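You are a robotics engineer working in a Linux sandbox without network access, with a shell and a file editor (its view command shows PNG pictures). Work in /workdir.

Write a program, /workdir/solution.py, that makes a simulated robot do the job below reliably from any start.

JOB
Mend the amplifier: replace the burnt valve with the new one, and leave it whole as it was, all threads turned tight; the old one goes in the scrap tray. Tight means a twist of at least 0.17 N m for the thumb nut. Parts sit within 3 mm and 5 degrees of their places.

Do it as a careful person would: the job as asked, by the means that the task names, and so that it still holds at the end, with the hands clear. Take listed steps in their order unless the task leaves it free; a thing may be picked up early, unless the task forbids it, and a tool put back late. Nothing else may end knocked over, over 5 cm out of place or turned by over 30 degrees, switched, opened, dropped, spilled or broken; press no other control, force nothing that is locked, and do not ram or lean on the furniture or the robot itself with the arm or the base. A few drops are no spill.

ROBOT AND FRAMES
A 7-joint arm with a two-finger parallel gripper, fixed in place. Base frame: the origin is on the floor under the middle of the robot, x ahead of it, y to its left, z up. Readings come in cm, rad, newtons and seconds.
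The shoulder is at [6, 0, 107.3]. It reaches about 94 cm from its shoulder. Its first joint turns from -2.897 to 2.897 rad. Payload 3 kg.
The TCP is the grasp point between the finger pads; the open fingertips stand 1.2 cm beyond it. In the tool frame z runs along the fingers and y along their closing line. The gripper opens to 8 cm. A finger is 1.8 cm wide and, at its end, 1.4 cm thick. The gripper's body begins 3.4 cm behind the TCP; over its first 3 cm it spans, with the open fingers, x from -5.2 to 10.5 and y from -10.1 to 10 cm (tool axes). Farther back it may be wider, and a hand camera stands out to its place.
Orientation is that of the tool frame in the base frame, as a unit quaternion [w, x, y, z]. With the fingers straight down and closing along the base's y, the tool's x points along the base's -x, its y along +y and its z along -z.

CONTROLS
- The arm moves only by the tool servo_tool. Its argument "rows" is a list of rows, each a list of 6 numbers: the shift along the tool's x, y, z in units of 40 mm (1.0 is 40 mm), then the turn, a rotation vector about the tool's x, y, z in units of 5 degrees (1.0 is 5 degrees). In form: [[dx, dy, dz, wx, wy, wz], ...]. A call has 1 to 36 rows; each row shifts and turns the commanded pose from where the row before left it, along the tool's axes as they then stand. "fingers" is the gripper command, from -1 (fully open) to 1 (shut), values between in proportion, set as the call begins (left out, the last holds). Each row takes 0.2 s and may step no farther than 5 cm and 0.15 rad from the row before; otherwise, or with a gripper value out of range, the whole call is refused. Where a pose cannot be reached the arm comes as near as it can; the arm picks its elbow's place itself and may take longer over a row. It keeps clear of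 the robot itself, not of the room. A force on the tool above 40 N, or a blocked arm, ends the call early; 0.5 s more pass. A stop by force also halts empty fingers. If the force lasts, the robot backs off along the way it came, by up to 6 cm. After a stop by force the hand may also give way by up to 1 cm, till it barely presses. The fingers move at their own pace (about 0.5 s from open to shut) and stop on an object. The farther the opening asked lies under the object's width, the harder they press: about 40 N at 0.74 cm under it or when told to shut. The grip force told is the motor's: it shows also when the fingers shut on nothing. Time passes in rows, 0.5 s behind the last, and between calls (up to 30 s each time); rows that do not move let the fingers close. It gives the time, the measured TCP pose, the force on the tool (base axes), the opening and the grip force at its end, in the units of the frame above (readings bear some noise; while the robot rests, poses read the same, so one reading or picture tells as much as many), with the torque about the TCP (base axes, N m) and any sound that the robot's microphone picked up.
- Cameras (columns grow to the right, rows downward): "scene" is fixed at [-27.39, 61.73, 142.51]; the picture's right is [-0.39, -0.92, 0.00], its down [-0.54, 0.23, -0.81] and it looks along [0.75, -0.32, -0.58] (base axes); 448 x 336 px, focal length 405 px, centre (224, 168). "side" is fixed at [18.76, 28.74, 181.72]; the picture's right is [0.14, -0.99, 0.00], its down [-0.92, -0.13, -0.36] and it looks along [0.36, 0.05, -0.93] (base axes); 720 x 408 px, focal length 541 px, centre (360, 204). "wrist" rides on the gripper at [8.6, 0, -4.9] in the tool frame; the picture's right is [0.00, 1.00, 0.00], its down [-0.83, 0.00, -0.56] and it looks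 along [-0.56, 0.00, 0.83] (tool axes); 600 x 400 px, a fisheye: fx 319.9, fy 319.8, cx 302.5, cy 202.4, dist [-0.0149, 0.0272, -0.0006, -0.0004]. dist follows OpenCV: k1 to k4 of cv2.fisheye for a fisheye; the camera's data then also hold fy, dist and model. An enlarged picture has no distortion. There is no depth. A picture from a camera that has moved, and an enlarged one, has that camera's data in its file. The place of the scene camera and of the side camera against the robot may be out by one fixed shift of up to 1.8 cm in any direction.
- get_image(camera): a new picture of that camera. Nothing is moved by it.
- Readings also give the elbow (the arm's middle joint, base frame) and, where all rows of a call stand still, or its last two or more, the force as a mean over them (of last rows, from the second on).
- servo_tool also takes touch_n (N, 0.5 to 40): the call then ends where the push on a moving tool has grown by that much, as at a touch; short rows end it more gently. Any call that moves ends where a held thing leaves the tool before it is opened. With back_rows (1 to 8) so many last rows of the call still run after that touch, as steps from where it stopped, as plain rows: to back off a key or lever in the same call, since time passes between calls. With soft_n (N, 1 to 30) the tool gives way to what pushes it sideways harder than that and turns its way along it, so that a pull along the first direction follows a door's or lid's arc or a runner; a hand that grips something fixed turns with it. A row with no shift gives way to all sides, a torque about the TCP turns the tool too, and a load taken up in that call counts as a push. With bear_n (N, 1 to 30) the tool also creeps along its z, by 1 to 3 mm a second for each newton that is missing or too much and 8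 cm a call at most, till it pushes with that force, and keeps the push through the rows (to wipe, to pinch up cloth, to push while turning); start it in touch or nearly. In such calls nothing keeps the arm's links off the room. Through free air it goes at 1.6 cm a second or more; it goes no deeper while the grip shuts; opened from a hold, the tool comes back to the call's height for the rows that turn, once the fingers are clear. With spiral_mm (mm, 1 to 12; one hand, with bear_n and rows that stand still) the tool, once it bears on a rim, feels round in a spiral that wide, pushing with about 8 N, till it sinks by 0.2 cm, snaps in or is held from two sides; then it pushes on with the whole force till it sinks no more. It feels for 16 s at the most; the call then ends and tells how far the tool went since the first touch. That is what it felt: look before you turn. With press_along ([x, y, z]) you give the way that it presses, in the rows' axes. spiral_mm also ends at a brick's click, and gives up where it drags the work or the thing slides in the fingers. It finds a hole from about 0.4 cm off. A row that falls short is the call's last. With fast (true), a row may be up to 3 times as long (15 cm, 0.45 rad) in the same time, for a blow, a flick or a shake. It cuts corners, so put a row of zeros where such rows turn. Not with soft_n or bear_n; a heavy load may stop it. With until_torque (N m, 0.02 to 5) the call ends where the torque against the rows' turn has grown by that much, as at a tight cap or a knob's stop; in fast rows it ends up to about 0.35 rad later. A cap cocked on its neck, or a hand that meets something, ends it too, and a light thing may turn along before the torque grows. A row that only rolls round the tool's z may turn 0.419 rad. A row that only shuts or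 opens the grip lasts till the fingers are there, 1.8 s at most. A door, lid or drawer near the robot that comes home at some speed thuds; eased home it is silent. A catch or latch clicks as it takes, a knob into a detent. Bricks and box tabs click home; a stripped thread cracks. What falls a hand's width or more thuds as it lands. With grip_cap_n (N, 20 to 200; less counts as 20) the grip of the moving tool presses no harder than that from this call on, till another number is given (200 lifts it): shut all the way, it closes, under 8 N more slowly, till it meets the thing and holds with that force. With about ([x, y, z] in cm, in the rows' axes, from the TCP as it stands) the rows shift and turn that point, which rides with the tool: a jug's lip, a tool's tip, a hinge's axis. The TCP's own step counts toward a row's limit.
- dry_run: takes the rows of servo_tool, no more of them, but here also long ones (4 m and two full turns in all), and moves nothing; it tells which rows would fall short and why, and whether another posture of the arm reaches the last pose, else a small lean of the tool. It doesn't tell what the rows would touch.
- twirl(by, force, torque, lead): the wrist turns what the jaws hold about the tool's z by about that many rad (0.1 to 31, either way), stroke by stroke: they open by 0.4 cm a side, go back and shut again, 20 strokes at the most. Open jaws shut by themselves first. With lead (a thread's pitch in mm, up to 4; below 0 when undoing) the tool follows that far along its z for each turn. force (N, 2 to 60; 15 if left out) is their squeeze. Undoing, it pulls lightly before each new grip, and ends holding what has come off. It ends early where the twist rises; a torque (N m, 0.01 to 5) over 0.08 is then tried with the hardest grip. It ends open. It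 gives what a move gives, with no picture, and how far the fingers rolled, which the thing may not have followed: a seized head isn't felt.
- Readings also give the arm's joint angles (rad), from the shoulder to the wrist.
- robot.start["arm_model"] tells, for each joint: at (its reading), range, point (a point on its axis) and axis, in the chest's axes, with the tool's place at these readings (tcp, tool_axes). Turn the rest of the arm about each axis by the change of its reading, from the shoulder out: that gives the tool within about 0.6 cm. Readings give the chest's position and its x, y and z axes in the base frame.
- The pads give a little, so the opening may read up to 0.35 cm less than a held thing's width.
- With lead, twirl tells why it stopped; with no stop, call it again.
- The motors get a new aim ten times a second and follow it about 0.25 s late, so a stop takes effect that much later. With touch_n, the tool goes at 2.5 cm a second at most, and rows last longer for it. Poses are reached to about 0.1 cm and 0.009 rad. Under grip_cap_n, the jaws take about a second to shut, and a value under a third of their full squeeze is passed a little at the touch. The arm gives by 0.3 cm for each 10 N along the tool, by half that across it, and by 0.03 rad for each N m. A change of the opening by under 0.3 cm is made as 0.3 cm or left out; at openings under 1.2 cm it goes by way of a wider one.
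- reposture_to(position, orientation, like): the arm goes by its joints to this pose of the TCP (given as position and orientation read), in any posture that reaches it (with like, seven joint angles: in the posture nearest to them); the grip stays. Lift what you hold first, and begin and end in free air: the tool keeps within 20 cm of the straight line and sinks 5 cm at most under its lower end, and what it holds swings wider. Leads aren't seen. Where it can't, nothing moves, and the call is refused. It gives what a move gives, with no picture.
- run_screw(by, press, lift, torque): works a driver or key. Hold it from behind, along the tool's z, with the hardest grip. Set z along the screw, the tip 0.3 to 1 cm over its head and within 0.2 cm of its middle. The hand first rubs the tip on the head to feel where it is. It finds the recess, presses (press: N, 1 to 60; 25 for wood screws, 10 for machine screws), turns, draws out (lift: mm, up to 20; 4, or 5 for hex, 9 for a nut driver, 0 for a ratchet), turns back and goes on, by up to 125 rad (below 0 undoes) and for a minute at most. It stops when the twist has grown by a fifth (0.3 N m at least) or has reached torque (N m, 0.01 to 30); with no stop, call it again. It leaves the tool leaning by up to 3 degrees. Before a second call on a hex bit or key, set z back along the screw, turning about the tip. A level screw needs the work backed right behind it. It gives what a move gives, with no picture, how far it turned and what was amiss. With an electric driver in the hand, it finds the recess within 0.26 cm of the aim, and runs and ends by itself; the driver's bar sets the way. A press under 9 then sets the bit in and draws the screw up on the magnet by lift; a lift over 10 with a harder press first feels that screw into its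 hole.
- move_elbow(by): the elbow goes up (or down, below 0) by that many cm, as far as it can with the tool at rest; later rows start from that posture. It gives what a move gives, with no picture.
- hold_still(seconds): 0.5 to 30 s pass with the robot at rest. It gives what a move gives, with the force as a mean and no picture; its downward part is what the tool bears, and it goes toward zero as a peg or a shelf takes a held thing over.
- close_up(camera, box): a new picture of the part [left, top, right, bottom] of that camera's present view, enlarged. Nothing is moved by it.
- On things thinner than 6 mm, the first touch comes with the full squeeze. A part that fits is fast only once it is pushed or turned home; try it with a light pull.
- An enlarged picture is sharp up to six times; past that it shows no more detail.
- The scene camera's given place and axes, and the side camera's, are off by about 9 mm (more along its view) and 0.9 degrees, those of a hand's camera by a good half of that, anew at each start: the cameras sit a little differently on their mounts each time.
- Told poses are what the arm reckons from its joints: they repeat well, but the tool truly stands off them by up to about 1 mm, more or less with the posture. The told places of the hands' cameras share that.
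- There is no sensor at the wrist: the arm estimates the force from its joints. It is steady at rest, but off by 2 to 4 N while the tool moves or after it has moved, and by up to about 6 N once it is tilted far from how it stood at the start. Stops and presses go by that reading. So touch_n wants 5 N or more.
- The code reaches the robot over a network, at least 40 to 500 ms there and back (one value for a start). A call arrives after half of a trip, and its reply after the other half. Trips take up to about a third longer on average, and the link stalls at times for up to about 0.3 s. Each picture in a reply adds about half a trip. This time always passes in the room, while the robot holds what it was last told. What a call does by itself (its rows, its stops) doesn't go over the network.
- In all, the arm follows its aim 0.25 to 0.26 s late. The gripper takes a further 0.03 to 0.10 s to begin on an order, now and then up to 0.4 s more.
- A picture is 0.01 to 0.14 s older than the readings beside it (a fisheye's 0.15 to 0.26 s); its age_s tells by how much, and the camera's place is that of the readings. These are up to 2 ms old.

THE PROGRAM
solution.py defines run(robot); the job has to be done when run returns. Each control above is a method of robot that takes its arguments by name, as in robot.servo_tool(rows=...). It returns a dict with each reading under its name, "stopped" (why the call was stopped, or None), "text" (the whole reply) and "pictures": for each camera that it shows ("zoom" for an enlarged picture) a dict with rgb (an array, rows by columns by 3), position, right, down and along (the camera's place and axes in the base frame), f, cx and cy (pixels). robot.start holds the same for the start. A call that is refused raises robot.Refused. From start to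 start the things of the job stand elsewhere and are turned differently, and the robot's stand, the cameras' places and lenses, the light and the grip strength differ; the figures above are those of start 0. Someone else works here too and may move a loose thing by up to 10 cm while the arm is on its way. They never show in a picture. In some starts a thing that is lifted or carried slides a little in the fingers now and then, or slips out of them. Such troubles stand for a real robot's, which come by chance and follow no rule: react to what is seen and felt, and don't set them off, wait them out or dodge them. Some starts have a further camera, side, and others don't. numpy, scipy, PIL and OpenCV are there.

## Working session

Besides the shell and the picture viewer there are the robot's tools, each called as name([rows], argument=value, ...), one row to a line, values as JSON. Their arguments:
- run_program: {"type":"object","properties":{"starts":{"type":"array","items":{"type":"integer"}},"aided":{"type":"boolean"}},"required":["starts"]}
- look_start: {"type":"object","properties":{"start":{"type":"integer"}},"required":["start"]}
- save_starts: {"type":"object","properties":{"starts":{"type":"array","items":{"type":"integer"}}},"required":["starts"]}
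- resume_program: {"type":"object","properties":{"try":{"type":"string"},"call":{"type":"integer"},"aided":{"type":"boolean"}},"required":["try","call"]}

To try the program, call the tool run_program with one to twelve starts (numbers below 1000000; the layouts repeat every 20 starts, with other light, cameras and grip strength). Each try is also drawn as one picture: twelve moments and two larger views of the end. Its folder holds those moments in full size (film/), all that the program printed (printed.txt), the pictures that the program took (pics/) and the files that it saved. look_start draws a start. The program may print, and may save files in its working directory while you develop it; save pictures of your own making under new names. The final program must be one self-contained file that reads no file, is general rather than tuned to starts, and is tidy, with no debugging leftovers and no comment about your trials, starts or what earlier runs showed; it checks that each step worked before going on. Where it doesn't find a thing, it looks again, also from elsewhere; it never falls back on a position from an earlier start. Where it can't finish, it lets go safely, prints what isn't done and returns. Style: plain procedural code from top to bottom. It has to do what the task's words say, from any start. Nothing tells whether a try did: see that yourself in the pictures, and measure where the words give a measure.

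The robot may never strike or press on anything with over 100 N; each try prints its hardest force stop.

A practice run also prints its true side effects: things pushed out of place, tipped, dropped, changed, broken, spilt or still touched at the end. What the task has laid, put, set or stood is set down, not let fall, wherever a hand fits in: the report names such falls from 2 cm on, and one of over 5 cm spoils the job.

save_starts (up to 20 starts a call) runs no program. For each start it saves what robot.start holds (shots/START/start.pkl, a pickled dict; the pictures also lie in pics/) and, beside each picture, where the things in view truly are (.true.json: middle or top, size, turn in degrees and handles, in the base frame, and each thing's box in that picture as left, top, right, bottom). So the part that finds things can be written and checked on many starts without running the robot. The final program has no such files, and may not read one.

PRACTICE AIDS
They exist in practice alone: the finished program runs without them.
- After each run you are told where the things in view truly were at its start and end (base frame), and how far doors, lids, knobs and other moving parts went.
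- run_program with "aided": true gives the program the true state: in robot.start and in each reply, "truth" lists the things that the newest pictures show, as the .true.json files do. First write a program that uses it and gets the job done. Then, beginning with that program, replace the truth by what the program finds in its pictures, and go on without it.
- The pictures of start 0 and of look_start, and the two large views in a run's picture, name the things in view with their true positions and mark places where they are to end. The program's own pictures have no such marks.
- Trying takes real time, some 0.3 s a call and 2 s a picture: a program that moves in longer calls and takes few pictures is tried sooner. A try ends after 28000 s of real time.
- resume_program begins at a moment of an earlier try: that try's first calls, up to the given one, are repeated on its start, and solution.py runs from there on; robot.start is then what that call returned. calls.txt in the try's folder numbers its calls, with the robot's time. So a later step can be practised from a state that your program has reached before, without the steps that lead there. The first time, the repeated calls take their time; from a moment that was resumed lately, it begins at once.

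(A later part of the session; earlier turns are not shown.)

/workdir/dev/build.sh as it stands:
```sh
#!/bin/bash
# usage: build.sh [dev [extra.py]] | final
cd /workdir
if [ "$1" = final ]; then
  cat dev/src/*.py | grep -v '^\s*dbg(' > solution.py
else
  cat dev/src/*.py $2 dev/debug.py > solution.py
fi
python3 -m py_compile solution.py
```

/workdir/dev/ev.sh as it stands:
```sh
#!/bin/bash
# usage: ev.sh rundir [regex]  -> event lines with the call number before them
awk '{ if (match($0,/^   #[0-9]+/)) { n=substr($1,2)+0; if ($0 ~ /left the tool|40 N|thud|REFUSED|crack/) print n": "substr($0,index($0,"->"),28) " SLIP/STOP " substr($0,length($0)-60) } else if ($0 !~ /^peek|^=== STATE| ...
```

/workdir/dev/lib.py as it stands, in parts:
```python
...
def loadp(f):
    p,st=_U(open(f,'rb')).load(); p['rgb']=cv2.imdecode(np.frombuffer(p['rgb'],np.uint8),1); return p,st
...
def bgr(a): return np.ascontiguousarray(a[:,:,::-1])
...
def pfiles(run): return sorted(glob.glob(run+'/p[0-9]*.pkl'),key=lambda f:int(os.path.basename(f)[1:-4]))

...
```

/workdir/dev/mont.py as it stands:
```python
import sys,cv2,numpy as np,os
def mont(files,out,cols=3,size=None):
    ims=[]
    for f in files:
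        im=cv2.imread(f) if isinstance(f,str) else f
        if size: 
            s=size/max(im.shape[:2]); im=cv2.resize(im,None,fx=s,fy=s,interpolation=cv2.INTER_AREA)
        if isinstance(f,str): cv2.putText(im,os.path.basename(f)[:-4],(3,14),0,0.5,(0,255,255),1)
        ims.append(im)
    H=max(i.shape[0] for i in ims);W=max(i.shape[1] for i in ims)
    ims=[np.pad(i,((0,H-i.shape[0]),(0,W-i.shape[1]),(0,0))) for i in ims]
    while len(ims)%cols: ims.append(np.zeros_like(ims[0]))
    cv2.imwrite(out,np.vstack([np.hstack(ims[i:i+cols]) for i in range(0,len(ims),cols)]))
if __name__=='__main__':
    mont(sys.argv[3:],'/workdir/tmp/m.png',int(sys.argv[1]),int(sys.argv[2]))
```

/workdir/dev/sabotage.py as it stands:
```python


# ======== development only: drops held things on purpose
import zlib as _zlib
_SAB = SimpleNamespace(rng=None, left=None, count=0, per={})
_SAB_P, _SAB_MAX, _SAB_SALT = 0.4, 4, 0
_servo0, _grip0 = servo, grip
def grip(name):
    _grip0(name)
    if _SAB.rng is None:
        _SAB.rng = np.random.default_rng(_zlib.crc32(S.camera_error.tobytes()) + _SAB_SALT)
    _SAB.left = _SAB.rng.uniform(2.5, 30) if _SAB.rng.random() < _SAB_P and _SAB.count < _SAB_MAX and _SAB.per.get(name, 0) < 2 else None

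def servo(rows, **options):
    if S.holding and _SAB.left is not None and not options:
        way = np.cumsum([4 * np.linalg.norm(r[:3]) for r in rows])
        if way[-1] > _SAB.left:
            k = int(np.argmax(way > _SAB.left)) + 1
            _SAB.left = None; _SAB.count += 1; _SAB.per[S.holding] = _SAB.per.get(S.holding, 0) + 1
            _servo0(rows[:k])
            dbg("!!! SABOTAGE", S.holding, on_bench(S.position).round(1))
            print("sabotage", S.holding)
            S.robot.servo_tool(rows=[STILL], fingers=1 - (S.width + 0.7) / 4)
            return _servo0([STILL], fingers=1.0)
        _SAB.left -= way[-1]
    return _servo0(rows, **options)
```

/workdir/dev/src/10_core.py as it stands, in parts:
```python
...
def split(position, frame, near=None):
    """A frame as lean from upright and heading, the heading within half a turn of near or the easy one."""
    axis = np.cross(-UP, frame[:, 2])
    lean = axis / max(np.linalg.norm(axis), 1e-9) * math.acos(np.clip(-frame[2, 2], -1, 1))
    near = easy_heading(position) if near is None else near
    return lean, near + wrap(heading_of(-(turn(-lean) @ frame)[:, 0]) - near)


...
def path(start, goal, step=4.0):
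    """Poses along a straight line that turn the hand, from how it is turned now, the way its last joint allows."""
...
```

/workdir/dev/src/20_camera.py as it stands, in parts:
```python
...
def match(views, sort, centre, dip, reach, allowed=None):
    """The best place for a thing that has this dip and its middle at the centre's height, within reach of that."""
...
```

```bash
cd /workdir && grep -E "^   #(31[0-3]|32[6-9]|330|34[5-9]) " runs/037_start38/log.txt | sed "s/ q\[[^]]*\]//; s/'press_along': [^]]*\]//" | cut -c1-260; grep -h "press_along" runs/03[3-7]_start*/log.txt | sed -E "s/.*'rows': ([0-9]+).*-> (\[[^]]*\]) (F\[[^]]*\]).*g[0-9]+ q\[[^]]*\] (stopped in row [0-9]*)?.*/\1 \2 \3 \4/" | awk '{print $1, $4, $7, $NF}' | paste - - - - - | head -30
```

```text
   #310 922s servo_ {'rows': 4} -> [-0.49, -8.62, 4.53] F[1.5, -1.4, -0.3] Mz0.19 w0.00 g32   [follow<nudge<take_anyhow]
   #311 926s servo_ {'rows': 19, 'touch_n': 6} -> [-0.51, -8.65, 3.48] F[0.5, -1.8, 0.7] Mz0.21 w0.00 g33 stopped in row 18: the force on the tool changed by as much as was asked; the commanded pose now lies on the r  [follow<feel<nudge]
   #312 929s servo_ {'rows': 12, 'bear_n': 5, } -> [-0.5, -10.43, 2.93] F[0.2, -1.5, 1.3] Mz0.15 w0.00 g33   [follow<nudge<take_anyhow]
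   #313 931s servo_ {'rows': 6} -> [-0.52, -10.46, 3.5] F[0.2, -1.2, 0.5] Mz0.02 w0.00 g32   [follow<nudge<take_anyhow]
   #326 953s servo_ {'rows': 1, 'fingers': 1.0} -> [-0.33, -7.26, 6.82] F[0.0, -0.9, -0.5] Mz0.05 w0.00 g32   [fingers<nudge<take_anyhow]
   #327 955s servo_ {'rows': 4} -> [-0.31, -7.33, 3.33] F[-0.2, -1.0, -0.5] Mz0.04 w0.00 g32   [follow<nudge<take_anyhow]
   #328 959s servo_ {'rows': 19, 'touch_n': 6} -> [-0.31, -7.3, 2.33] F[-1.0, 1.1, 0.1] Mz0.04 w0.00 g31 stopped in row 16: the force on the tool changed by as much as was asked; the commanded pose now lies on the r  [follow<feel<nudge]
   #329 960s servo_ {'rows': 34, 'bear_n': 5, } -> [-0.23, -7.19, 2.36] F[-0.9, -0.3, 0.2] Mz0.03 w0.00 g0 stopped in row 3: the force on the tool passed its limit at 40 N (the readings are from after the stop); the c  [follow<nudge<take_anyhow]
   #330 962s servo_ {'rows': 6} -> [-0.21, -7.15, 2.91] F[-0.4, -1.3, -0.8] Mz-0.09 w0.00 g0   [follow<nudge<take_anyhow]
   #345 987s servo_ {'rows': 4} -> [5.76, -7.33, 3.28] F[-0.4, 0.9, 1.2] Mz0.12 w0.00 g33   [follow<nudge<take_anyhow]
   #346 991s servo_ {'rows': 19, 'touch_n': 6} -> [5.8, -7.31, 2.32] F[-0.6, 0.2, 2.0] Mz0.20 w0.00 g32 stopped in row 16: the force on the tool changed by as much as was asked; the commanded pose now lies on the r  [follow<feel<nudge]
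   #347 999s servo_ {'rows': 34, 'bear_n': 5, } -> [10.86, -7.29, 2.32] F[1.4, 1.0, 5.7] Mz-0.01 w0.00 g33   [follow<nudge<take_anyhow]
   #348 1001s servo_ {'rows': 6} -> [10.88, -7.32, 2.71] F[2.5, -1.5, -2.1] Mz0.05 w0.00 g33   [follow<nudge<take_anyhow]
   #349 1002s servo_ {'rows': 2} -> [10.81, -7.26, 5.73] F[1.8, -0.8, 0.5] Mz0.02 w0.00 g33   [follow<rise<nudge]
25 4.07] 4.0] 4.0]	24 4.22] 4.0] 4.0]	25 4.38] 4.2] 4.2]	27 4.19] 2.2] 2.2]	22 4.38] 5.2] 5.2]
34 9.22] -1.4] -1.4]	36 9.9] 2.0] 23	25 4.03] 5.2] 5.2]	25 4.2] 3.6] 3.6]	36 4.03] 4.3] 4.3]
2 3.98] 3.8] 3.8]	13 4.19] 4.9] 4.9]	21 8.08] 5.7] 5.7]	14 8.11] 3.8] 3.8]	34 2.2] 6.6] 6.6]
22 4.37] 3.6] 3.6]	14 4.15] 7.5] 7.5]	14 4.34] 5.3] 5.3]	25 4.2] 6.6] 6.6]	14 2.17] 4.8] 4.8]
34 3.57] 5.7] 5.7]	15 3.59] 5.7] 5.7]	15 3.59] 5.5] 5.5]	15 3.59] 5.9] 5.9]	20 3.58] 3.7] 3.7]
15 3.6] 4.7] 4.7]	15 3.61] 5.3] 5.3]	15 3.6] 4.6] 4.6]	15 3.59] 4.5] 4.5]	15 3.6] 6.5] 6.5]
15 3.59] 4.8] 4.8]	15 3.62] 4.2] 4.2]	15 3.6] 5.0] 5.0]	15 3.6] 7.1] 7.1]	15 3.55] 5.0] 5.0]
15 3.62] 4.7] 4.7]	15 3.6] 2.4] 2.4]	15 3.6] 4.9] 4.9]	15 3.59] 4.1] 4.1]	15 3.6] 5.5] 5.5]
15 3.58] 5.7] 5.7]	15 3.61] 4.3] 4.3]	15 3.62] 4.7] 4.7]	15 3.61] 6.3] 6.3]	15 3.63] 6.1] 6.1]
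15 3.61] 3.8] 3.8]	15 3.63] 5.2] 5.2]	15 3.6] 6.4] 6.4]	15 3.59] 5.2] 5.2]	15 3.62] 6.8] 6.8]
15 3.59] 6.0] 6.0]	15 3.6] 4.8] 4.8]	15 3.58] 5.5] 5.5]	15 3.59] 7.0] 7.0]	15 3.59] 5.8] 5.8]
15 3.6] 5.9] 5.9]	15 3.59] 4.8] 4.8]	15 3.6] 4.5] 4.5]	15 3.61] 5.1] 5.1]	15 3.58] 4.9] 4.9]
15 3.61] 5.3] 5.3]	15 3.6] 5.0] 5.0]	15 3.6] 4.2] 4.2]	15 3.58] 6.3] 6.3]	15 3.59] 5.8] 5.8]
15 3.58] 5.0] 5.0]	15 3.59] 3.5] 3.5]	7 3.61] 6.0] 6.0]	7 3.59] 4.4] 4.4]	15 3.59] 5.4] 5.4]
15 3.59] 7.0] 7.0]	15 3.61] 4.0] 4.0]	15 3.6] 7.0] 7.0]	15 3.59] 5.2] 5.2]	15 3.61] 4.7] 4.7]
15 3.58] 5.6] 5.6]	15 3.59] 6.8] 6.8]	15 3.6] 4.5] 4.5]	15 3.6] 7.7] 7.7]	15 3.58] 5.9] 5.9]
15 3.59] 5.4] 5.4]	15 3.59] 5.9] 5.9]	15 3.6] 3.9] 3.9]	15 3.62] 5.5] 5.5]	15 3.58] 4.8] 4.8]
15 3.6] 3.7] 3.7]	15 3.59] 5.2] 5.2]	15 3.58] 3.7] 3.7]	15 3.58] 4.3] 4.3]	15 3.59] 3.9] 3.9]
15 3.59] 4.8] 4.8]	15 3.61] 5.9] 5.9]	7 2.19] 7.0] 7.0]	34 4.34] 5.2] 5.2]	25 4.18] 4.4] 4.4]
7 4.33] 5.5] 5.5]	20 7.78] 5.6] 5.6]	34 2.21] 0.7] 29	27 2.2] 4.2] 4.2]	25 4.2] 3.1] 3.1]
34 2.32] 5.8] 5.8]	20 2.33] 5.7] 5.7]	25 4.16] 5.1] 5.1]	27 4.18] 4.3] 4.3]	34 4.31] 4.4] 4.4]
34 3.6] 4.6] 4.6]	27 3.59] 5.1] 5.1]	15 3.6] 5.4] 5.4]	15 3.61] 5.4] 5.4]	15 3.61] 5.9] 5.9]
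15 3.6] 5.9] 5.9]	15 3.6] 6.7] 6.7]	15 3.6] 5.4] 5.4]	15 3.61] 4.7] 4.7]	15 3.59] 7.7] 7.7]
15 3.6] 0.7] 8	15 3.6] 7.5] 7.5]	15 3.59] 5.6] 5.6]	15 3.6] 5.3] 5.3]	15 3.61] 5.5] 5.5]
15 3.57] 5.8] 5.8]	15 3.57] 6.8] 6.8]	15 3.59] 5.1] 5.1]	15 3.6] 5.0] 5.0]	15 3.59] 3.9] 3.9]
15 3.61] 4.6] 4.6]	15 3.59] 5.2] 5.2]	15 3.58] 6.5] 6.5]	15 3.57] 4.5] 4.5]	15 3.57] 6.2] 6.2]
15 3.6] 6.2] 6.2]	15 3.59] 5.2] 5.2]	15 3.59] 3.6] 3.6]	15 3.58] 4.3] 4.3]	15 3.59] 5.1] 5.1]
15 3.59] 5.3] 5.3]	15 3.59] 5.0] 5.0]	15 3.58] 6.2] 6.2]	15 3.59] 3.0] 3.0]	15 3.6] 5.7] 5.7]
15 3.6] 3.7] 3.7]	15 3.6] 5.3] 5.3]	15 3.61] 2.7] 2.7]	15 3.6] 4.7] 4.7]	15 3.61] 5.4] 5.4]
15 3.58] 6.1] 6.1]	15 3.59] 4.7] 4.7]	15 3.6] 3.0] 3.0]	15 3.57] 5.4] 5.4]	15 3.57] 3.5] 3.5]
```

```bash
cd /workdir && dev/build.sh dev dev/sabotage.py
```

```text
(no output)
```

run_program(starts=[11,25,34,19,26,41,42,43,47,53,56,58], aided=true)

```text
start 11: the program ran to its end; ended at 1720 s after 673 calls; force stops 0; side effects: none; picture: runs/038_start11/film.png
truly, at the start (base frame, cm): retainer bar middle [56.8, 22.1, 88.4], turned -45.0 degrees; valve middle [54.2, 24.7, 83.2], turned -45.0 degrees; valve middle [38.0, 48.0, 75.5], turned -58.0 degrees; thumb nut middle [50.3, 28.6, 89.5], turned -45.0 degrees; thumb nut middle [63.3, 15.6, 89.5], turned -45.0 degrees; burnt valve middle [59.3, 19.6, 83.2], turned -45.0 degrees; scrap tray top [74.5, 3.0, 74.4], turned -45.0 degrees
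truly, at the end (base frame, cm): retainer bar middle [56.7, 22.2, 88.4], turned -45.0 degrees; valve middle [54.2, 24.7, 83.2], turned -45.0 degrees; valve middle [59.3, 19.6, 83.2], turned -136.0 degrees; thumb nut middle [50.2, 28.6, 89.5], turned 120.0 degrees; thumb nut middle [63.2, 15.6, 89.5], turned -109.0 degrees; burnt valve middle [74.8, 2.6, 75.9], turned -45.0 degrees; scrap tray top [74.5, 3.0, 74.4], turned -45.0 degrees; valve amplifier middle [59.1, 24.4, 82.1], turned -45.0 degrees; scrap tray middle [74.5, 3.0, 75.5], turned -45.0 degrees; amplifier leaflet middle [76.8, 40.0, 87.3], turned -48.0 degrees; valve holder middle [42.7, 44.9, 75.1], turned -70.0 degrees
Setback: the new valve slipped out of the fingers
sabotage left nut
Setback: the left nut slipped out of the fingers
sabotage right nut
Setback: the right nut slipped out of the fingers
Setback: the bar slipped out of the fingers
sabotage new valve
Setback: the new valve slipped out of the fingers
The amplifier is mended.

start 25: the program ran to its end; ended at 1737 s after 662 calls; force stops 1, the hardest at 40 N; side effects: none; picture: runs/038_start25/film.png
truly, at the start (base frame, cm): retainer bar middle [36.3, -49.7, 88.4], turned -135.0 degrees; valve middle [38.8, -47.2, 83.2], turned -135.0 degrees; valve middle [58.4, -35.4, 75.5], turned -165.0 degrees; thumb nut middle [42.8, -43.2, 89.5], turned -135.0 degrees; thumb nut middle [29.8, -56.2, 89.5], turned -135.0 degrees; burnt valve middle [33.7, -52.3, 83.2], turned -135.0 degrees; scrap tray top [17.2, -67.4, 74.4], turned -135.0 degrees
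truly, at the end (base frame, cm): retainer bar middle [36.3, -49.7, 88.4], turned -135.0 degrees; valve middle [38.8, -47.1, 83.2], turned -135.0 degrees; valve middle [33.7, -52.2, 83.2], turned 179.0 degrees; thumb nut middle [42.8, -43.2, 89.5], turned -76.0 degrees; thumb nut middle [29.7, -56.1, 89.5], turned 107.0 degrees; burnt valve middle [17.6, -67.8, 75.9], turned 58.0 degrees; scrap tray top [17.2, -67.4, 74.4], turned -135.0 degrees; valve amplifier middle [38.6, -52.0, 82.1], turned -135.0 degrees; valve holder middle [51.1, -29.2, 75.1], turned -135.0 degrees; amplifier leaflet middle [48.3, -74.6, 87.3], turned -134.0 degrees; scrap tray middle [17.2, -67.4, 75.5], turned -135.0 degrees
sabotage right nut
Setback: the right nut slipped out of the fingers
Setback: the right nut slipped out of the fingers
sabotage bar
Setback: the bar slipped out of the fingers
sabotage left nut
Setback: the left nut slipped out of the fingers
The amplifier is mended.

start 34: the program ran to its end; ended at 611 s after 228 calls; force stops 0; side effects: none; picture: runs/038_start34/film.png
truly, at the start (base frame, cm): retainer bar middle [67.4, 25.7, 88.4], turned -45.0 degrees; valve middle [64.8, 28.2, 83.2], turned -45.0 degrees; valve middle [44.8, 34.1, 75.5], turned 118.0 degrees; thumb nut middle [60.9, 32.2, 89.5], turned -45.0 degrees; thumb nut middle [73.9, 19.1, 89.5], turned -45.0 degrees; burnt valve middle [69.9, 23.1, 83.2], turned -45.0 degrees; scrap tray top [85.1, 6.6, 74.4], turned -45.0 degrees; knurled bushing middle [20.7, 51.5, 74.4], turned -45.0 degrees; knurled bushing middle [24.3, 55.1, 74.4], turned -45.0 degrees; knurled bushing middle [17.0, 55.2, 74.4], turned -45.0 degrees; knurled bushing middle [20.7, 58.8, 74.4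], turned -45.0 degrees; bone nut middle [13.7, 61.7, 75.1], turned 45.0 degrees
truly, at the end (base frame, cm): retainer bar middle [67.4, 25.7, 88.4], turned -45.0 degrees; valve middle [64.8, 28.2, 83.2], turned -45.0 degrees; valve middle [48.8, 27.1, 79.3], turned -31.0 degrees; thumb nut middle [54.9, 26.1, 74.6], turned 102.0 degrees; thumb nut middle [73.9, 19.1, 89.5], turned -45.0 degrees; burnt valve middle [69.9, 23.1, 83.2], turned -45.0 degrees; scrap tray top [85.1, 6.6, 74.4], turned -45.0 degrees; valve holder middle [48.6, 27.2, 75.1], turned -41.0 degrees; valve amplifier middle [69.7, 28.0, 82.1], turned -45.0 degrees; scrap tray middle [85.1, 6.6, 75.5], turned -45.0 degrees; amplifier leaflet middle [82.5, 48.9, 87.3], turned -44.0 degrees
sabotage left nut
Setback: the left nut slipped out of the fingers
Setback: the left nut cannot be got at
Setback: the left nut cannot be got at
Setback: the left nut cannot be got at
Setback: the left nut cannot be got at
Setback: the left nut cannot be got at
Setback: the left nut cannot be got at
Setback: the left nut cannot be got at
Not done: take off the left nut; take off the right nut; take off the bar; find the burnt valve; lay the burnt valve in the scrap tray; plug in the new valve; put the bar back; put the left nut back; put the right nut back; tighten the left nut; tighten the right nut; see that the burnt valve is still in the tray; look the amplifier over

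start 19: the program ran to its end; ended at 1751 s after 701 calls; force stops 0; side effects: none; picture: runs/038_start19/film.png
truly, at the start (base frame, cm): retainer bar middle [25.7, -67.4, 88.4], turned -135.0 degrees; valve middle [28.2, -64.8, 83.2], turned -135.0 degrees; valve middle [41.7, -55.2, 75.5], turned 123.0 degrees; thumb nut middle [32.2, -60.9, 89.5], turned -135.0 degrees; thumb nut middle [19.2, -73.9, 89.5], turned -135.0 degrees; burnt valve middle [23.1, -69.9, 83.2], turned -135.0 degrees; scrap tray top [6.6, -85.1, 74.4], turned -135.0 degrees
truly, at the end (base frame, cm): retainer bar middle [25.6, -67.3, 88.4], turned -136.0 degrees; valve middle [28.2, -64.8, 83.2], turned -135.0 degrees; valve middle [23.1, -69.9, 83.2], turned 179.0 degrees; thumb nut middle [32.2, -60.8, 89.5], turned -77.0 degrees; thumb nut middle [19.1, -73.8, 89.5], turned -172.0 degrees; burnt valve middle [7.5, -85.8, 75.9], turned 45.0 degrees; scrap tray top [6.6, -85.1, 74.4], turned -135.0 degrees; valve amplifier middle [28.0, -69.7, 82.1], turned -135.0 degrees; scrap tray middle [6.6, -85.1, 75.5], turned -135.0 degrees; amplifier leaflet middle [47.2, -90.8, 87.3], turned -151.0 degrees; valve holder middle [40.5, -46.9, 75.1], turned -135.0 degrees
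sabotage new valve
Setback: the new valve slipped out of the fingers
sabotage new valve
Setback: the new valve slipped out of the fingers
Setback: the bar slipped out of the fingers
Setback: the bar is no longer where it was
sabotage left nut
Setback: the left nut slipped out of the fingers
Setback: the left nut slipped out of the fingers
Setback: the left nut slipped out of the fingers
sabotage left nut
Setback: the left nut slipped out of the fingers
The amplifier is mended.

start 26: the program ran to its end; ended at 1753 s after 621 calls; force stops 0; side effects: none; picture: runs/038_start26/film.png
truly, at the start (base frame, cm): retainer bar middle [49.7, 29.2, 88.4], turned -45.0 degrees; valve middle [47.2, 31.7, 83.2], turned -45.0 degrees; valve middle [27.2, 32.0, 75.5], turned -171.0 degrees; thumb nut middle [43.2, 35.7, 89.5], turned -45.0 degrees; thumb nut middle [56.2, 22.7, 89.5], turned -45.0 degrees; burnt valve middle [52.3, 26.7, 83.2], turned -45.0 degrees; scrap tray top [67.4, 10.1, 74.4], turned -45.0 degrees; valve holder middle [29.2, 44.1, 75.1], turned -45.0 degrees
truly, at the end (base frame, cm): retainer bar middle [49.6, 29.1, 88.4], turned -45.0 degrees; valve middle [47.0, 31.7, 83.2], turned -45.0 degrees; valve middle [52.1, 26.6, 83.2], turned 89.0 degrees; thumb nut middle [43.1, 35.6, 89.5], turned 121.0 degrees; thumb nut middle [56.1, 22.6, 89.5], turned -44.0 degrees; burnt valve middle [67.2, 9.6, 75.9], turned 145.0 degrees; scrap tray top [67.4, 10.1, 74.4], turned -45.0 degrees; valve amplifier middle [51.9, 31.5, 82.1], turned -45.0 degrees; scrap tray middle [67.4, 10.1, 75.5], turned -45.0 degrees; amplifier leaflet middle [75.9, 44.4, 87.3], turned -52.0 degrees; valve holder middle [29.2, 44.1, 75.1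], turned -45.0 degrees
sabotage left nut
Setback: the left nut slipped out of the fingers
Setback: the left nut slipped out of the fingers
sabotage left nut
Setback: the left nut slipped out of the fingers
The amplifier is mended.

start 41: the program ran to its end; ended at 1868 s after 629 calls; force stops 0; side effects: none; picture: runs/038_start41/film.png
truly, at the start (base frame, cm): retainer bar middle [32.8, -46.2, 88.4], turned -135.0 degrees; valve middle [35.3, -43.6, 83.2], turned -135.0 degrees; valve middle [36.6, -25.4, 75.5], turned -147.0 degrees; thumb nut middle [39.3, -39.7, 89.5], turned -135.0 degrees; thumb nut middle [26.3, -52.7, 89.5], turned -135.0 degrees; burnt valve middle [30.2, -48.7, 83.2], turned -135.0 degrees; scrap tray top [13.7, -63.8, 74.4], turned -135.0 degrees
truly, at the end (base frame, cm): retainer bar middle [32.6, -46.1, 88.4], turned -135.0 degrees; valve middle [35.3, -43.5, 83.2], turned -135.0 degrees; valve middle [30.2, -48.6, 83.2], turned -136.0 degrees; thumb nut middle [39.2, -39.6, 89.5], turned 128.0 degrees; thumb nut middle [26.2, -52.6, 89.5], turned 110.0 degrees; burnt valve middle [13.7, -63.9, 75.9], turned -136.0 degrees; scrap tray top [13.7, -63.8, 74.4], turned -135.0 degrees; scrap tray middle [13.7, -63.8, 75.5], turned -135.0 degrees; valve amplifier middle [35.1, -48.4, 82.1], turned -135.0 degrees; amplifier leaflet middle [59.7, -59.1, 87.3], turned -135.0 degrees
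sabotage left nut
Setback: the left nut slipped out of the fingers
sabotage old valve
Setback: the old valve slipped out of the fingers
sabotage old valve
Setback: the old valve slipped out of the fingers
sabotage new valve
Setback: the new valve slipped out of the fingers
Setback: the left nut is no longer where it was
The amplifier is mended.

start 42: the program ran to its end; ended at 1854 s after 717 calls; force stops 0; side effects: none; picture: runs/038_start42/film.png
truly, at the start (base frame, cm): retainer bar middle [63.9, 22.1, 88.4], turned -45.0 degrees; valve middle [61.3, 24.7, 83.2], turned -45.0 degrees; valve middle [53.3, 15.8, 75.5], turned -43.0 degrees; thumb nut middle [57.4, 28.6, 89.5], turned -45.0 degrees; thumb nut middle [70.4, 15.6, 89.5], turned -45.0 degrees; burnt valve middle [66.4, 19.6, 83.2], turned -45.0 degrees; scrap tray top [81.5, 3.0, 74.4], turned -45.0 degrees
truly, at the end (base frame, cm): retainer bar middle [63.8, 22.2, 88.4], turned -45.0 degrees; valve middle [61.3, 24.7, 83.2], turned -45.0 degrees; valve middle [66.4, 19.6, 83.2], turned 89.0 degrees; thumb nut middle [57.3, 28.6, 89.5], turned 108.0 degrees; thumb nut middle [70.3, 15.6, 89.5], turned -77.0 degrees; burnt valve middle [81.2, 3.1, 75.9], turned 150.0 degrees; scrap tray top [81.5, 3.0, 74.4], turned -45.0 degrees; valve amplifier middle [66.1, 24.4, 82.1], turned -45.0 degrees; valve holder middle [43.4, 37.0, 75.1], turned -45.0 degrees; amplifier leaflet middle [79.4, 48.6, 87.3], turned -63.0 degrees; scrap tray middle [81.5, 3.0, 75.5], turned -45.0 degrees
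sabotage left nut
Setback: the left nut slipped out of the fingers
sabotage new valve
Setback: the new valve slipped out of the fingers
sabotage new valve
Setback: the new valve slipped out of the fingers
sabotage left nut
Setback: the left nut slipped out of the fingers
The amplifier is mended.

start 43: the program ran to its end; ended at 1734 s after 724 calls; force stops 0; side effects: none; picture: runs/038_start43/film.png
truly, at the start (base frame, cm): retainer bar middle [56.8, 29.2, 88.4], turned -45.0 degrees; valve middle [54.2, 31.7, 83.2], turned -45.0 degrees; valve middle [38.5, 52.5, 75.5], turned -93.0 degrees; thumb nut middle [50.3, 35.7, 89.5], turned -45.0 degrees; thumb nut middle [63.3, 22.7, 89.5], turned -45.0 degrees; burnt valve middle [59.3, 26.6, 83.2], turned -45.0 degrees; scrap tray top [74.5, 10.1, 74.4], turned -45.0 degrees
truly, at the end (base frame, cm): retainer bar middle [56.7, 29.2, 88.4], turned -45.0 degrees; valve middle [54.1, 31.7, 83.2], turned -45.0 degrees; valve middle [59.2, 26.6, 83.2], turned -91.0 degrees; thumb nut middle [50.2, 35.7, 89.5], turned 72.0 degrees; thumb nut middle [63.2, 22.6, 89.5], turned -72.0 degrees; burnt valve middle [74.9, 10.9, 75.9], turned 149.0 degrees; scrap tray top [74.5, 10.1, 74.4], turned -45.0 degrees; scrap tray middle [74.5, 10.1, 75.5], turned -45.0 degrees; valve amplifier middle [59.0, 31.5, 82.1], turned -45.0 degrees; amplifier leaflet middle [83.8, 41.2, 87.3], turned -52.0 degrees
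sabotage new valve
Setback: the new valve slipped out of the fingers
sabotage left nut
Setback: the left nut slipped out of the fingers
sabotage right nut
Setback: the right nut slipped out of the fingers
Setback: the fingers met something on their way down
Setback: the bar is no longer where it was
sabotage bar
Setback: the bar slipped out of the fingers
The amplifier is mended.

start 47: the program ran to its end; ended at 1622 s after 612 calls; force stops 0; side effects: none; picture: runs/038_start47/film.png
truly, at the start (base frame, cm): retainer bar middle [39.8, -60.3, 88.4], turned -135.0 degrees; valve middle [42.4, -57.8, 83.2], turned -135.0 degrees; valve middle [53.4, -39.2, 75.5], turned 72.0 degrees; thumb nut middle [46.3, -53.8, 89.5], turned -135.0 degrees; thumb nut middle [33.3, -66.8, 89.5], turned -135.0 degrees; burnt valve middle [37.3, -62.9, 83.2], turned -135.0 degrees; scrap tray top [20.7, -78.0, 74.4], turned -135.0 degrees
truly, at the end (base frame, cm): retainer bar middle [39.9, -60.2, 88.4], turned -135.0 degrees; valve middle [42.4, -57.7, 83.2], turned -135.0 degrees; valve middle [37.2, -62.8, 83.2], turned -1.0 degrees; thumb nut middle [46.3, -53.8, 89.5], turned 61.0 degrees; thumb nut middle [33.3, -66.7, 89.5], turned -61.0 degrees; burnt valve middle [21.0, -77.6, 75.9], turned 58.0 degrees; scrap tray top [20.7, -78.0, 74.4], turned -135.0 degrees; valve amplifier middle [42.1, -62.6, 82.1], turned -135.0 degrees; valve holder middle [55.4, -34.0, 75.1], turned -150.0 degrees; amplifier leaflet middle [54.8, -85.9, 87.3], turned -148.0 degrees; scrap tray middle [20.7, -78.0, 75.5], turned -135.0 degrees
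Setback: the new valve slipped out of the fingers
sabotage left nut
Setback: the left nut slipped out of the fingers
Setback: the left nut is not between the fingers
sabotage left nut
Setback: the left nut slipped out of the fingers
sabotage right nut
Setback: the right nut slipped out of the fingers
sabotage right nut
Setback: the right nut slipped out of the fingers
The amplifier is mended.

start 53: the program ran to its end; ended at 975 s after 364 calls; force stops 0; side effects: none; picture: runs/038_start53/film.png
truly, at the start (base frame, cm): retainer bar middle [53.2, 39.8, 88.4], turned -45.0 degrees; valve middle [50.7, 42.4, 83.2], turned -45.0 degrees; valve middle [45.5, 58.2, 75.5], turned -33.0 degrees; thumb nut middle [46.7, 46.3, 89.5], turned -45.0 degrees; thumb nut middle [59.8, 33.3, 89.5], turned -45.0 degrees; burnt valve middle [55.8, 37.3, 83.2], turned -45.0 degrees; scrap tray top [70.9, 20.7, 74.4], turned -45.0 degrees
truly, at the end (base frame, cm): retainer bar middle [53.2, 39.8, 88.4], turned -45.0 degrees; valve middle [50.7, 42.3, 83.2], turned -45.0 degrees; valve middle [32.8, 54.7, 79.3], turned -50.0 degrees; thumb nut middle [29.9, 70.3, 74.6], turned -31.0 degrees; thumb nut middle [56.1, 29.6, 75.3], turned 139.0 degrees; burnt valve middle [55.8, 37.3, 83.2], turned -45.0 degrees; scrap tray top [70.9, 20.7, 74.4], turned -45.0 degrees; valve amplifier middle [55.6, 42.1, 82.1], turned -45.0 degrees; scrap tray middle [70.9, 20.7, 75.5], turned -45.0 degrees; amplifier leaflet middle [65.3, 63.8, 87.3], turned -43.0 degrees; valve holder middle [32.7, 54.7, 75.1], turned -45.0 degrees
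sabotage new valve
Setback: the new valve slipped out of the fingers
sabotage left nut
Setback: the left nut slipped out of the fingers
sabotage right nut
Setback: the right nut slipped out of the fingers
Setback: the right nut cannot be got at
Setback: the right nut cannot be got at
Setback: the right nut cannot be got at
Setback: the right nut cannot be got at
Setback: the right nut cannot be got at
Setback: the right nut cannot be got at
Setback: the right nut cannot be got at
Not done: take off the right nut; take off the bar; find the burnt valve; lay the burnt valve in the scrap tray; plug in the new valve; put the bar back; put the left nut back; put the right nut back; tighten the left nut; tighten the right nut; see that the burnt valve is still in the tray; look the amplifier over

start 56: the program ran to its end; ended at 1657 s after 620 calls; force stops 0; side effects: none; picture: runs/038_start56/film.png
truly, at the start (base frame, cm): retainer bar middle [56.8, 43.3, 88.4], turned -45.0 degrees; valve middle [54.2, 45.9, 83.2], turned -45.0 degrees; valve middle [47.0, 60.3, 75.5], turned -12.0 degrees; thumb nut middle [50.3, 49.8, 89.5], turned -45.0 degrees; thumb nut middle [63.3, 36.8, 89.5], turned -45.0 degrees; burnt valve middle [59.3, 40.8, 83.2], turned -45.0 degrees; scrap tray top [74.5, 24.2, 74.4], turned -45.0 degrees
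truly, at the end (base frame, cm): retainer bar middle [56.8, 43.3, 88.4], turned -45.0 degrees; valve middle [54.2, 45.9, 83.2], turned -45.0 degrees; valve middle [59.3, 40.8, 83.2], turned 89.0 degrees; thumb nut middle [50.2, 49.8, 89.5], turned 43.0 degrees; thumb nut middle [63.2, 36.8, 89.5], turned 128.0 degrees; burnt valve middle [74.4, 24.6, 75.9], turned 120.0 degrees; scrap tray top [74.5, 24.2, 74.4], turned -45.0 degrees; valve amplifier middle [59.1, 45.6, 82.1], turned -45.0 degrees; valve holder middle [36.3, 58.2, 75.1], turned -45.0 degrees; amplifier leaflet middle [71.8, 71.7, 87.3], turned -46.0 degrees; scrap tray middle [74.5, 24.2, 75.5], turned -45.0 degrees
sabotage new valve
Setback: the new valve slipped out of the fingers
sabotage new valve
Setback: the new valve slipped out of the fingers
sabotage right nut
Setback: the right nut slipped out of the fingers
Setback: the left nut is not between the fingers
sabotage left nut
Setback: the left nut slipped out of the fingers
The amplifier is mended.

start 58: the program ran to its end; ended at 852 s after 313 calls; force stops 0; side effects: none; picture: runs/038_start58/film.png
truly, at the start (base frame, cm): retainer bar middle [60.8, -14.5, 88.4], turned -90.0 degrees; valve middle [60.8, -10.9, 83.2], turned -90.0 degrees; valve middle [58.6, 4.0, 75.5], turned 89.0 degrees; thumb nut middle [60.8, -5.3, 89.5], turned -90.0 degrees; thumb nut middle [60.8, -23.7, 89.5], turned -90.0 degrees; burnt valve middle [60.8, -18.1, 83.2], turned -90.0 degrees; scrap tray top [59.8, -40.5, 74.4], turned -90.0 degrees; valve holder middle [56.8, 10.5, 75.1], turned -90.0 degrees; valve amplifier middle [64.1, -14.5, 82.1], turned -90.0 degrees
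truly, at the end (base frame, cm): retainer bar middle [50.4, -14.4, 74.5], turned -101.0 degrees; valve middle [60.8, -10.9, 83.2], turned -90.0 degrees; valve middle [57.0, 10.5, 79.3], turned 51.0 degrees; thumb nut middle [47.8, -10.5, 74.6], turned -7.0 degrees; thumb nut middle [48.8, -28.5, 74.6], turned 43.0 degrees; burnt valve middle [60.8, -18.1, 83.2], turned -90.0 degrees; scrap tray top [59.8, -40.5, 74.4], turned -90.0 degrees; valve amplifier middle [64.1, -14.5, 82.1], turned -90.0 degrees; scrap tray middle [59.8, -40.5, 75.5], turned -90.0 degrees; valve holder middle [56.8, 10.5, 75.1], turned -90.0 degrees
sabotage left nut
Setback: the left nut slipped out of the fingers
Setback: the bar slipped out of the fingers
Setback: the bar cannot be got at
Setback: the bar cannot be got at
Setback: the bar cannot be got at
Setback: the bar cannot be got at
Setback: the bar cannot be got at
Setback: the bar cannot be got at
Setback: the bar cannot be got at
Not done: take off the bar; find the burnt valve; lay the burnt valve in the scrap tray; plug in the new valve; put the bar back; put the left nut back; put the right nut back; tighten the left nut; tighten the right nut; see that the burnt valve is still in the tray; look the amplifier over
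```

```bash
cd /workdir; for s in 34 53 58; do echo "--- $s"; W=130 dev/ev.sh runs/038_start$s | grep -v "still there" | awk '/cannot be got/ {n++} {print} n==1 {exit}' | tail -9; done; python3 - <<'P'
import sys; sys.path.insert(0,'dev')
from lib import *
ims=[]
for s in (34,53,58):
    for f in pfiles(f'runs/038_start{s}')[-2:]:
        p,st=loadp(f); im=bgr(p['rgb']); ims.append(np.clip(im*(110/max(np.median(im),40)),0,255).astype(np.uint8))
mont(ims,'tmp/m.png',2,600)
P
```

```text
--- 34
146: park left nut [-28. 1. 1.5] 0 0
148: !!! SABOTAGE left nut [-9.1 -8.5 13.9]
149: -> [-9.17, -8.48, 13.95] F[- SLIP/STOP .37, 0.6, 2.2, -0.34, 0.66, -3.57] thud [follow<travel<park]
150: !!! mishap the left nut slipped out of the fingers
152: === step take_nut_off (-1,)
156: search left nut [-9.1 -8.5 6.7] [118. -0.] 0.7 T[-9.1 -8.5 0.6] 146 t0
164: sight left nut [-9.13 -8.62 0.65] [45. 90.] 0.85 0.71 T[-9.1 -8.5 0.6] 146 t0
171: sight left nut [-9.09 -8.66 0.65] [45. 90.] 0.77 0.61 T[-9.1 -8.5 0.6] 146 t0
171: !!! mishap the left nut cannot be got at
--- 53
281: === step take_nut_off (1,)
291: park right nut [ 14. -12. 1.5] 0 0
293: !!! SABOTAGE right nut [ 9.2 -5.3 16.9]
294: -> [9.22, -5.3, 16.9] F[-0.3 SLIP/STOP 8, 0.88, 2.08, -0.52, 0.81, -3.59] thud [follow<travel<park]
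295: !!! mishap the right nut slipped out of the fingers
297: === step take_nut_off (1,)
301: search right nut [ 9.2 -5.1 1.2] [90. -0.] 0.68 T[ 9.3 -5.2 1.2] -175 t91
309: sight right nut [ 9.27 -5.15 1.23] [94.3 -0. ] 0.57 0.58 T[ 9.3 -5.2 1.2] -175 t91
309: !!! mishap the right nut cannot be got at
--- 58
243: sight right nut [ 14.02 -12.04 0.65] [90.1 90. ] 0.89 0.82 T[ 14. -11.9 0.6] 133 t0
243: === step take_bar_off ()
249: park bar [-40. 0. 1.4] 0 -90
251: -> [-1.24, -8.26, 18.68] F[- SLIP/STOP commanded pose is now the measured one [follow<travel<park]
251: !!! mishap the bar slipped out of the fingers
253: === step take_bar_off ()
256: search bar [ -0.2 -10.3 0.5] [169. -0.] 0.7 T[ -0.1 -10.4 0.5] -10 t0
262: sight bar [ -0.18 -10.37 0.5 ] [168.8 -0. ] 0.79 0.7 T[ -0.1 -10.4 0.5] -10 t0
262: !!! mishap the bar cannot be got at
```

View /workdir/tmp/m.png

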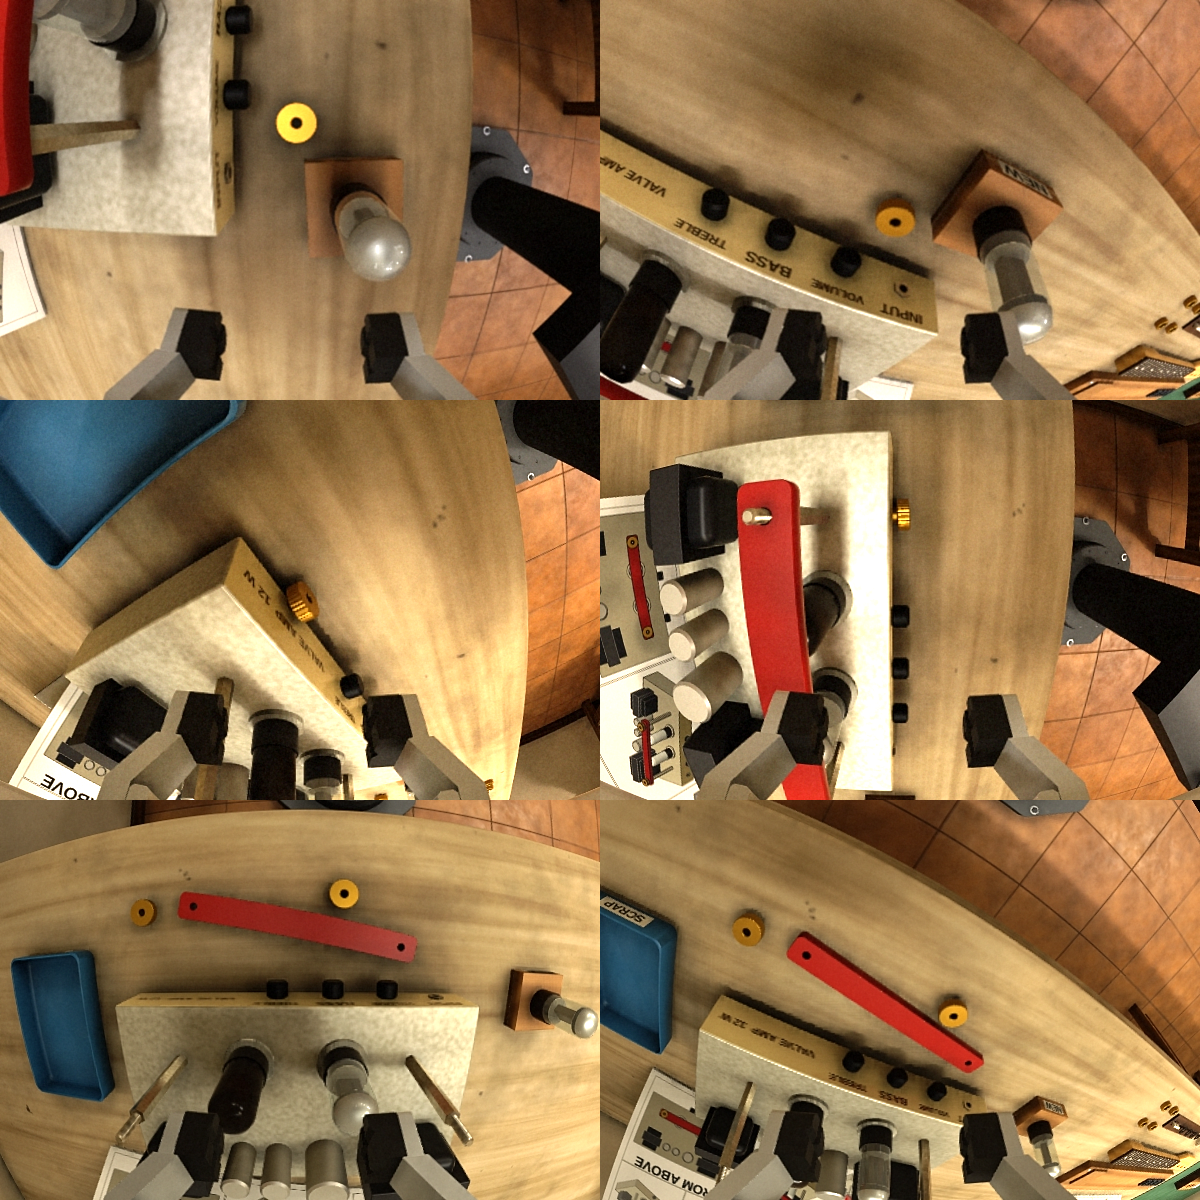

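```bash
cd /workdir && cat > tmp/landings.py <<'P'
import sys; sys.path.insert(0,'/workdir/dev')
from lib import *
out=[]
for run in sorted(glob.glob('runs/03[3458]_start*')):
    n=0; want=None; drop=None
    for line in open(run+'/log.txt'):
        mm=re.match(r'   #(\d+)',line)
        if mm:
            n=int(mm.group(1)); q=re.search(r'-> \[([^]]*)\]',line)
            if q: last=q.group(1)
        mm=re.match(r'!!! mishap the (.*) slipped',line)
        if mm: want=mm.group(1); drop=last
        if want and re.match(r'sight '+want,line):
            t=re.search(r'T\[([^]]*)\] (-?\d+) t(\d+)',line)
            if t:
                out.append((run,n,want,[float(x) for x in t.group(1).split()],int(t.group(3)),[round(float(x)) for x in drop.split(',')])); want=None
pickle.dump(out,open('tmp/landings.pkl','wb'))
for name in ('nut','bar','new valve','old valve'):
    print(name,' '.join('%.0f,%.0f,%.0f/%d<%s'%(*o[3],o[4],','.join(map(str,o[5]))) for o in out if o[2].endswith(name)))
P
python3 tmp/landings.py
```

```text
nut -9,-0,16/0<-9,0,20 -17,-5,0/0<-17,-5,14 12,-6,0/0<12,-6,15 16,-8,0/180<13,-10,7 -28,3,0/0<-28,3,8 -32,4,0/0<-32,4,5 12,-8,0/0<12,-8,14 -18,1,1/0<-18,2,12 9,0,16/0<9,0,19 13,-9,1/0<13,-9,9 -14,0,6/0<-14,1,19 -14,0,6/0<-14,0,9 -31,3,1/90<-32,4,5 12,-11,1/0<12,-11,11 -32,2,1/0<-29,1,5 12,-10,1/90<13,-11,7 20,-14,1/90<19,-14,5 -22,-3,1/0<-22,-3,14 9,-6,1/0<9,-6,14 13,-9,1/180<10,-9,7 -15,-9,0/0<-15,-9,11 13,-11,0/0<13,-11,12 -24,-1,3/0<-24,-1,5 -31,-6,1/90<-36,-6,6 -25,-4,2/19<-24,-4,12 -20,-5,1/0<-20,-5,14 12,-11,1/180<9,-8,14 13,-12,1/180<16,-13,6 -24,-2,3/0<-24,-2,8 -19,-3,1/180<-21,-3,14 -30,-3,1/180<-33,-3,7 -32,-6,1/180<-29,-6,5 -9,-8,1/0<-9,-8,14 -22,-9,1/0<-22,-9,7 -9,-8,0/0<-9,-7,16 -11,-7,0/180<-9,-6,17 -19,-4,0/0<-19,-4,14 12,-7,0/180<13,-11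,12 -13,-7,1/0<-13,-7,14 -37,4,1/180<-34,3,8 11,-10,1/0<11,-10,14 12,-11,1/0<12,-11,5 -19,-4,0/0<-19,-4,14 9,-5,1/91<9,-5,17 9,-6,0/0<9,-6,14 -37,3,0/180<-39,0,5 -11,-8,1/0<-11,-8,14
bar 15,-6,2/11<14,-5,14 29,-12,0/0<35,-11,4 33,-0,0/0<34,0,5 20,-2,4/21<18,-1,13 -14,-1,6/180<-13,-3,19 -0,-3,6/0<-1,-3,19 11,4,6/180<9,0,19 20,-3,4/161<26,-4,19 24,-2,3/14<15,0,17 -4,4,7/90<-5,1,19 32,-13,0/0<32,-13,5 -10,-10,0/180<-9,-7,19 -19,-12,0/180<-9,-11,14 0,-8,1/90<0,-3,19 -37,2,1/90<-40,-3,5 -2,-14,0/0<-2,-14,8 18,-7,0/180<18,-5,19 38,-4,0/180<38,-13,6 -0,-4,6/0<0,-4,19 -9,-8,2/15<-19,-9,19 -18,-2,5/157<-28,-9,15 -0,-9,0/0<0,-9,14 16,-12,2/6<16,-12,10 -0,-8,0/180<0,-6,14 14,-10,1/30<14,-11,11 -0,-8,1/90<0,-6,14 -37,-4,1/90<-37,-4,5 0,-9,0/180<0,-6,19 0,-0,14/0<0,0,19 0,0,14/0<0,0,19 22,-4,4/7<22,-3,6 17,-5,2/12<18,-6,14 -0,-10,0/0<-1,-8,19
new valve -37,-4,2/93<-29,-8,5 -25,-4,5/0<-25,-4,11 -19,0,2/92<-18,-3,14 -34,4,1/92<-34,4,9 -38,-3,1/92<-38,-3,5 -28,10,1/93<-32,4,7 -20,5,2/92<-18,2,5 -40,2,2/93<-40,5,7 -19,-4,2/93<-15,-3,16 -20,-6,2/92<-20,-7,9 -31,8,1/93<-35,6,7 -20,-0,1/93<-16,-3,14 -30,4,2/93<-30,3,7 -37,3,2/92<-35,2,7 -37,-2,2/93<-35,-1,7 -38,0,2/93<-38,0,5 -19,1,2/93<-19,-5,12 7,-8,2/93<1,-9,12 -25,-8,2/93<-25,-8,6 -954,110,-6077/171<-9,-16,15 6,-7,2/92<1,-8,14 -7,-8,2/92<-6,-8,13 -37,-3,2/92<-38,-4,7 -25,-4,5/0<-25,-4,11 -34,2,2/92<-32,3,5 -32,4,1/93<-32,3,5 -19,8,1/92<-20,3,14 -20,3,2/92<-19,2,9 -22,3,2/92<-22,3,9 -6,-9,2/93<-6,-7,14 -20,1,1/92<-19,-5,12 -26,-6,4/94<-25,-7,10 -38,4,1/92<-38,4,6 -25,-4,2/93<-26,-2,5 -44,0,1/92<-40,-2,7 -24,4,1/92<-27,7,7 -29,1,1/93<-31,3,6
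old valve 7,-16,2/92<5,0,20 4,6,7/92<11,-1,25 10,-7,4/30<10,-6,14 -4,-19,2/93<7,-8,14 10,-11,2/93<9,-11,14
```

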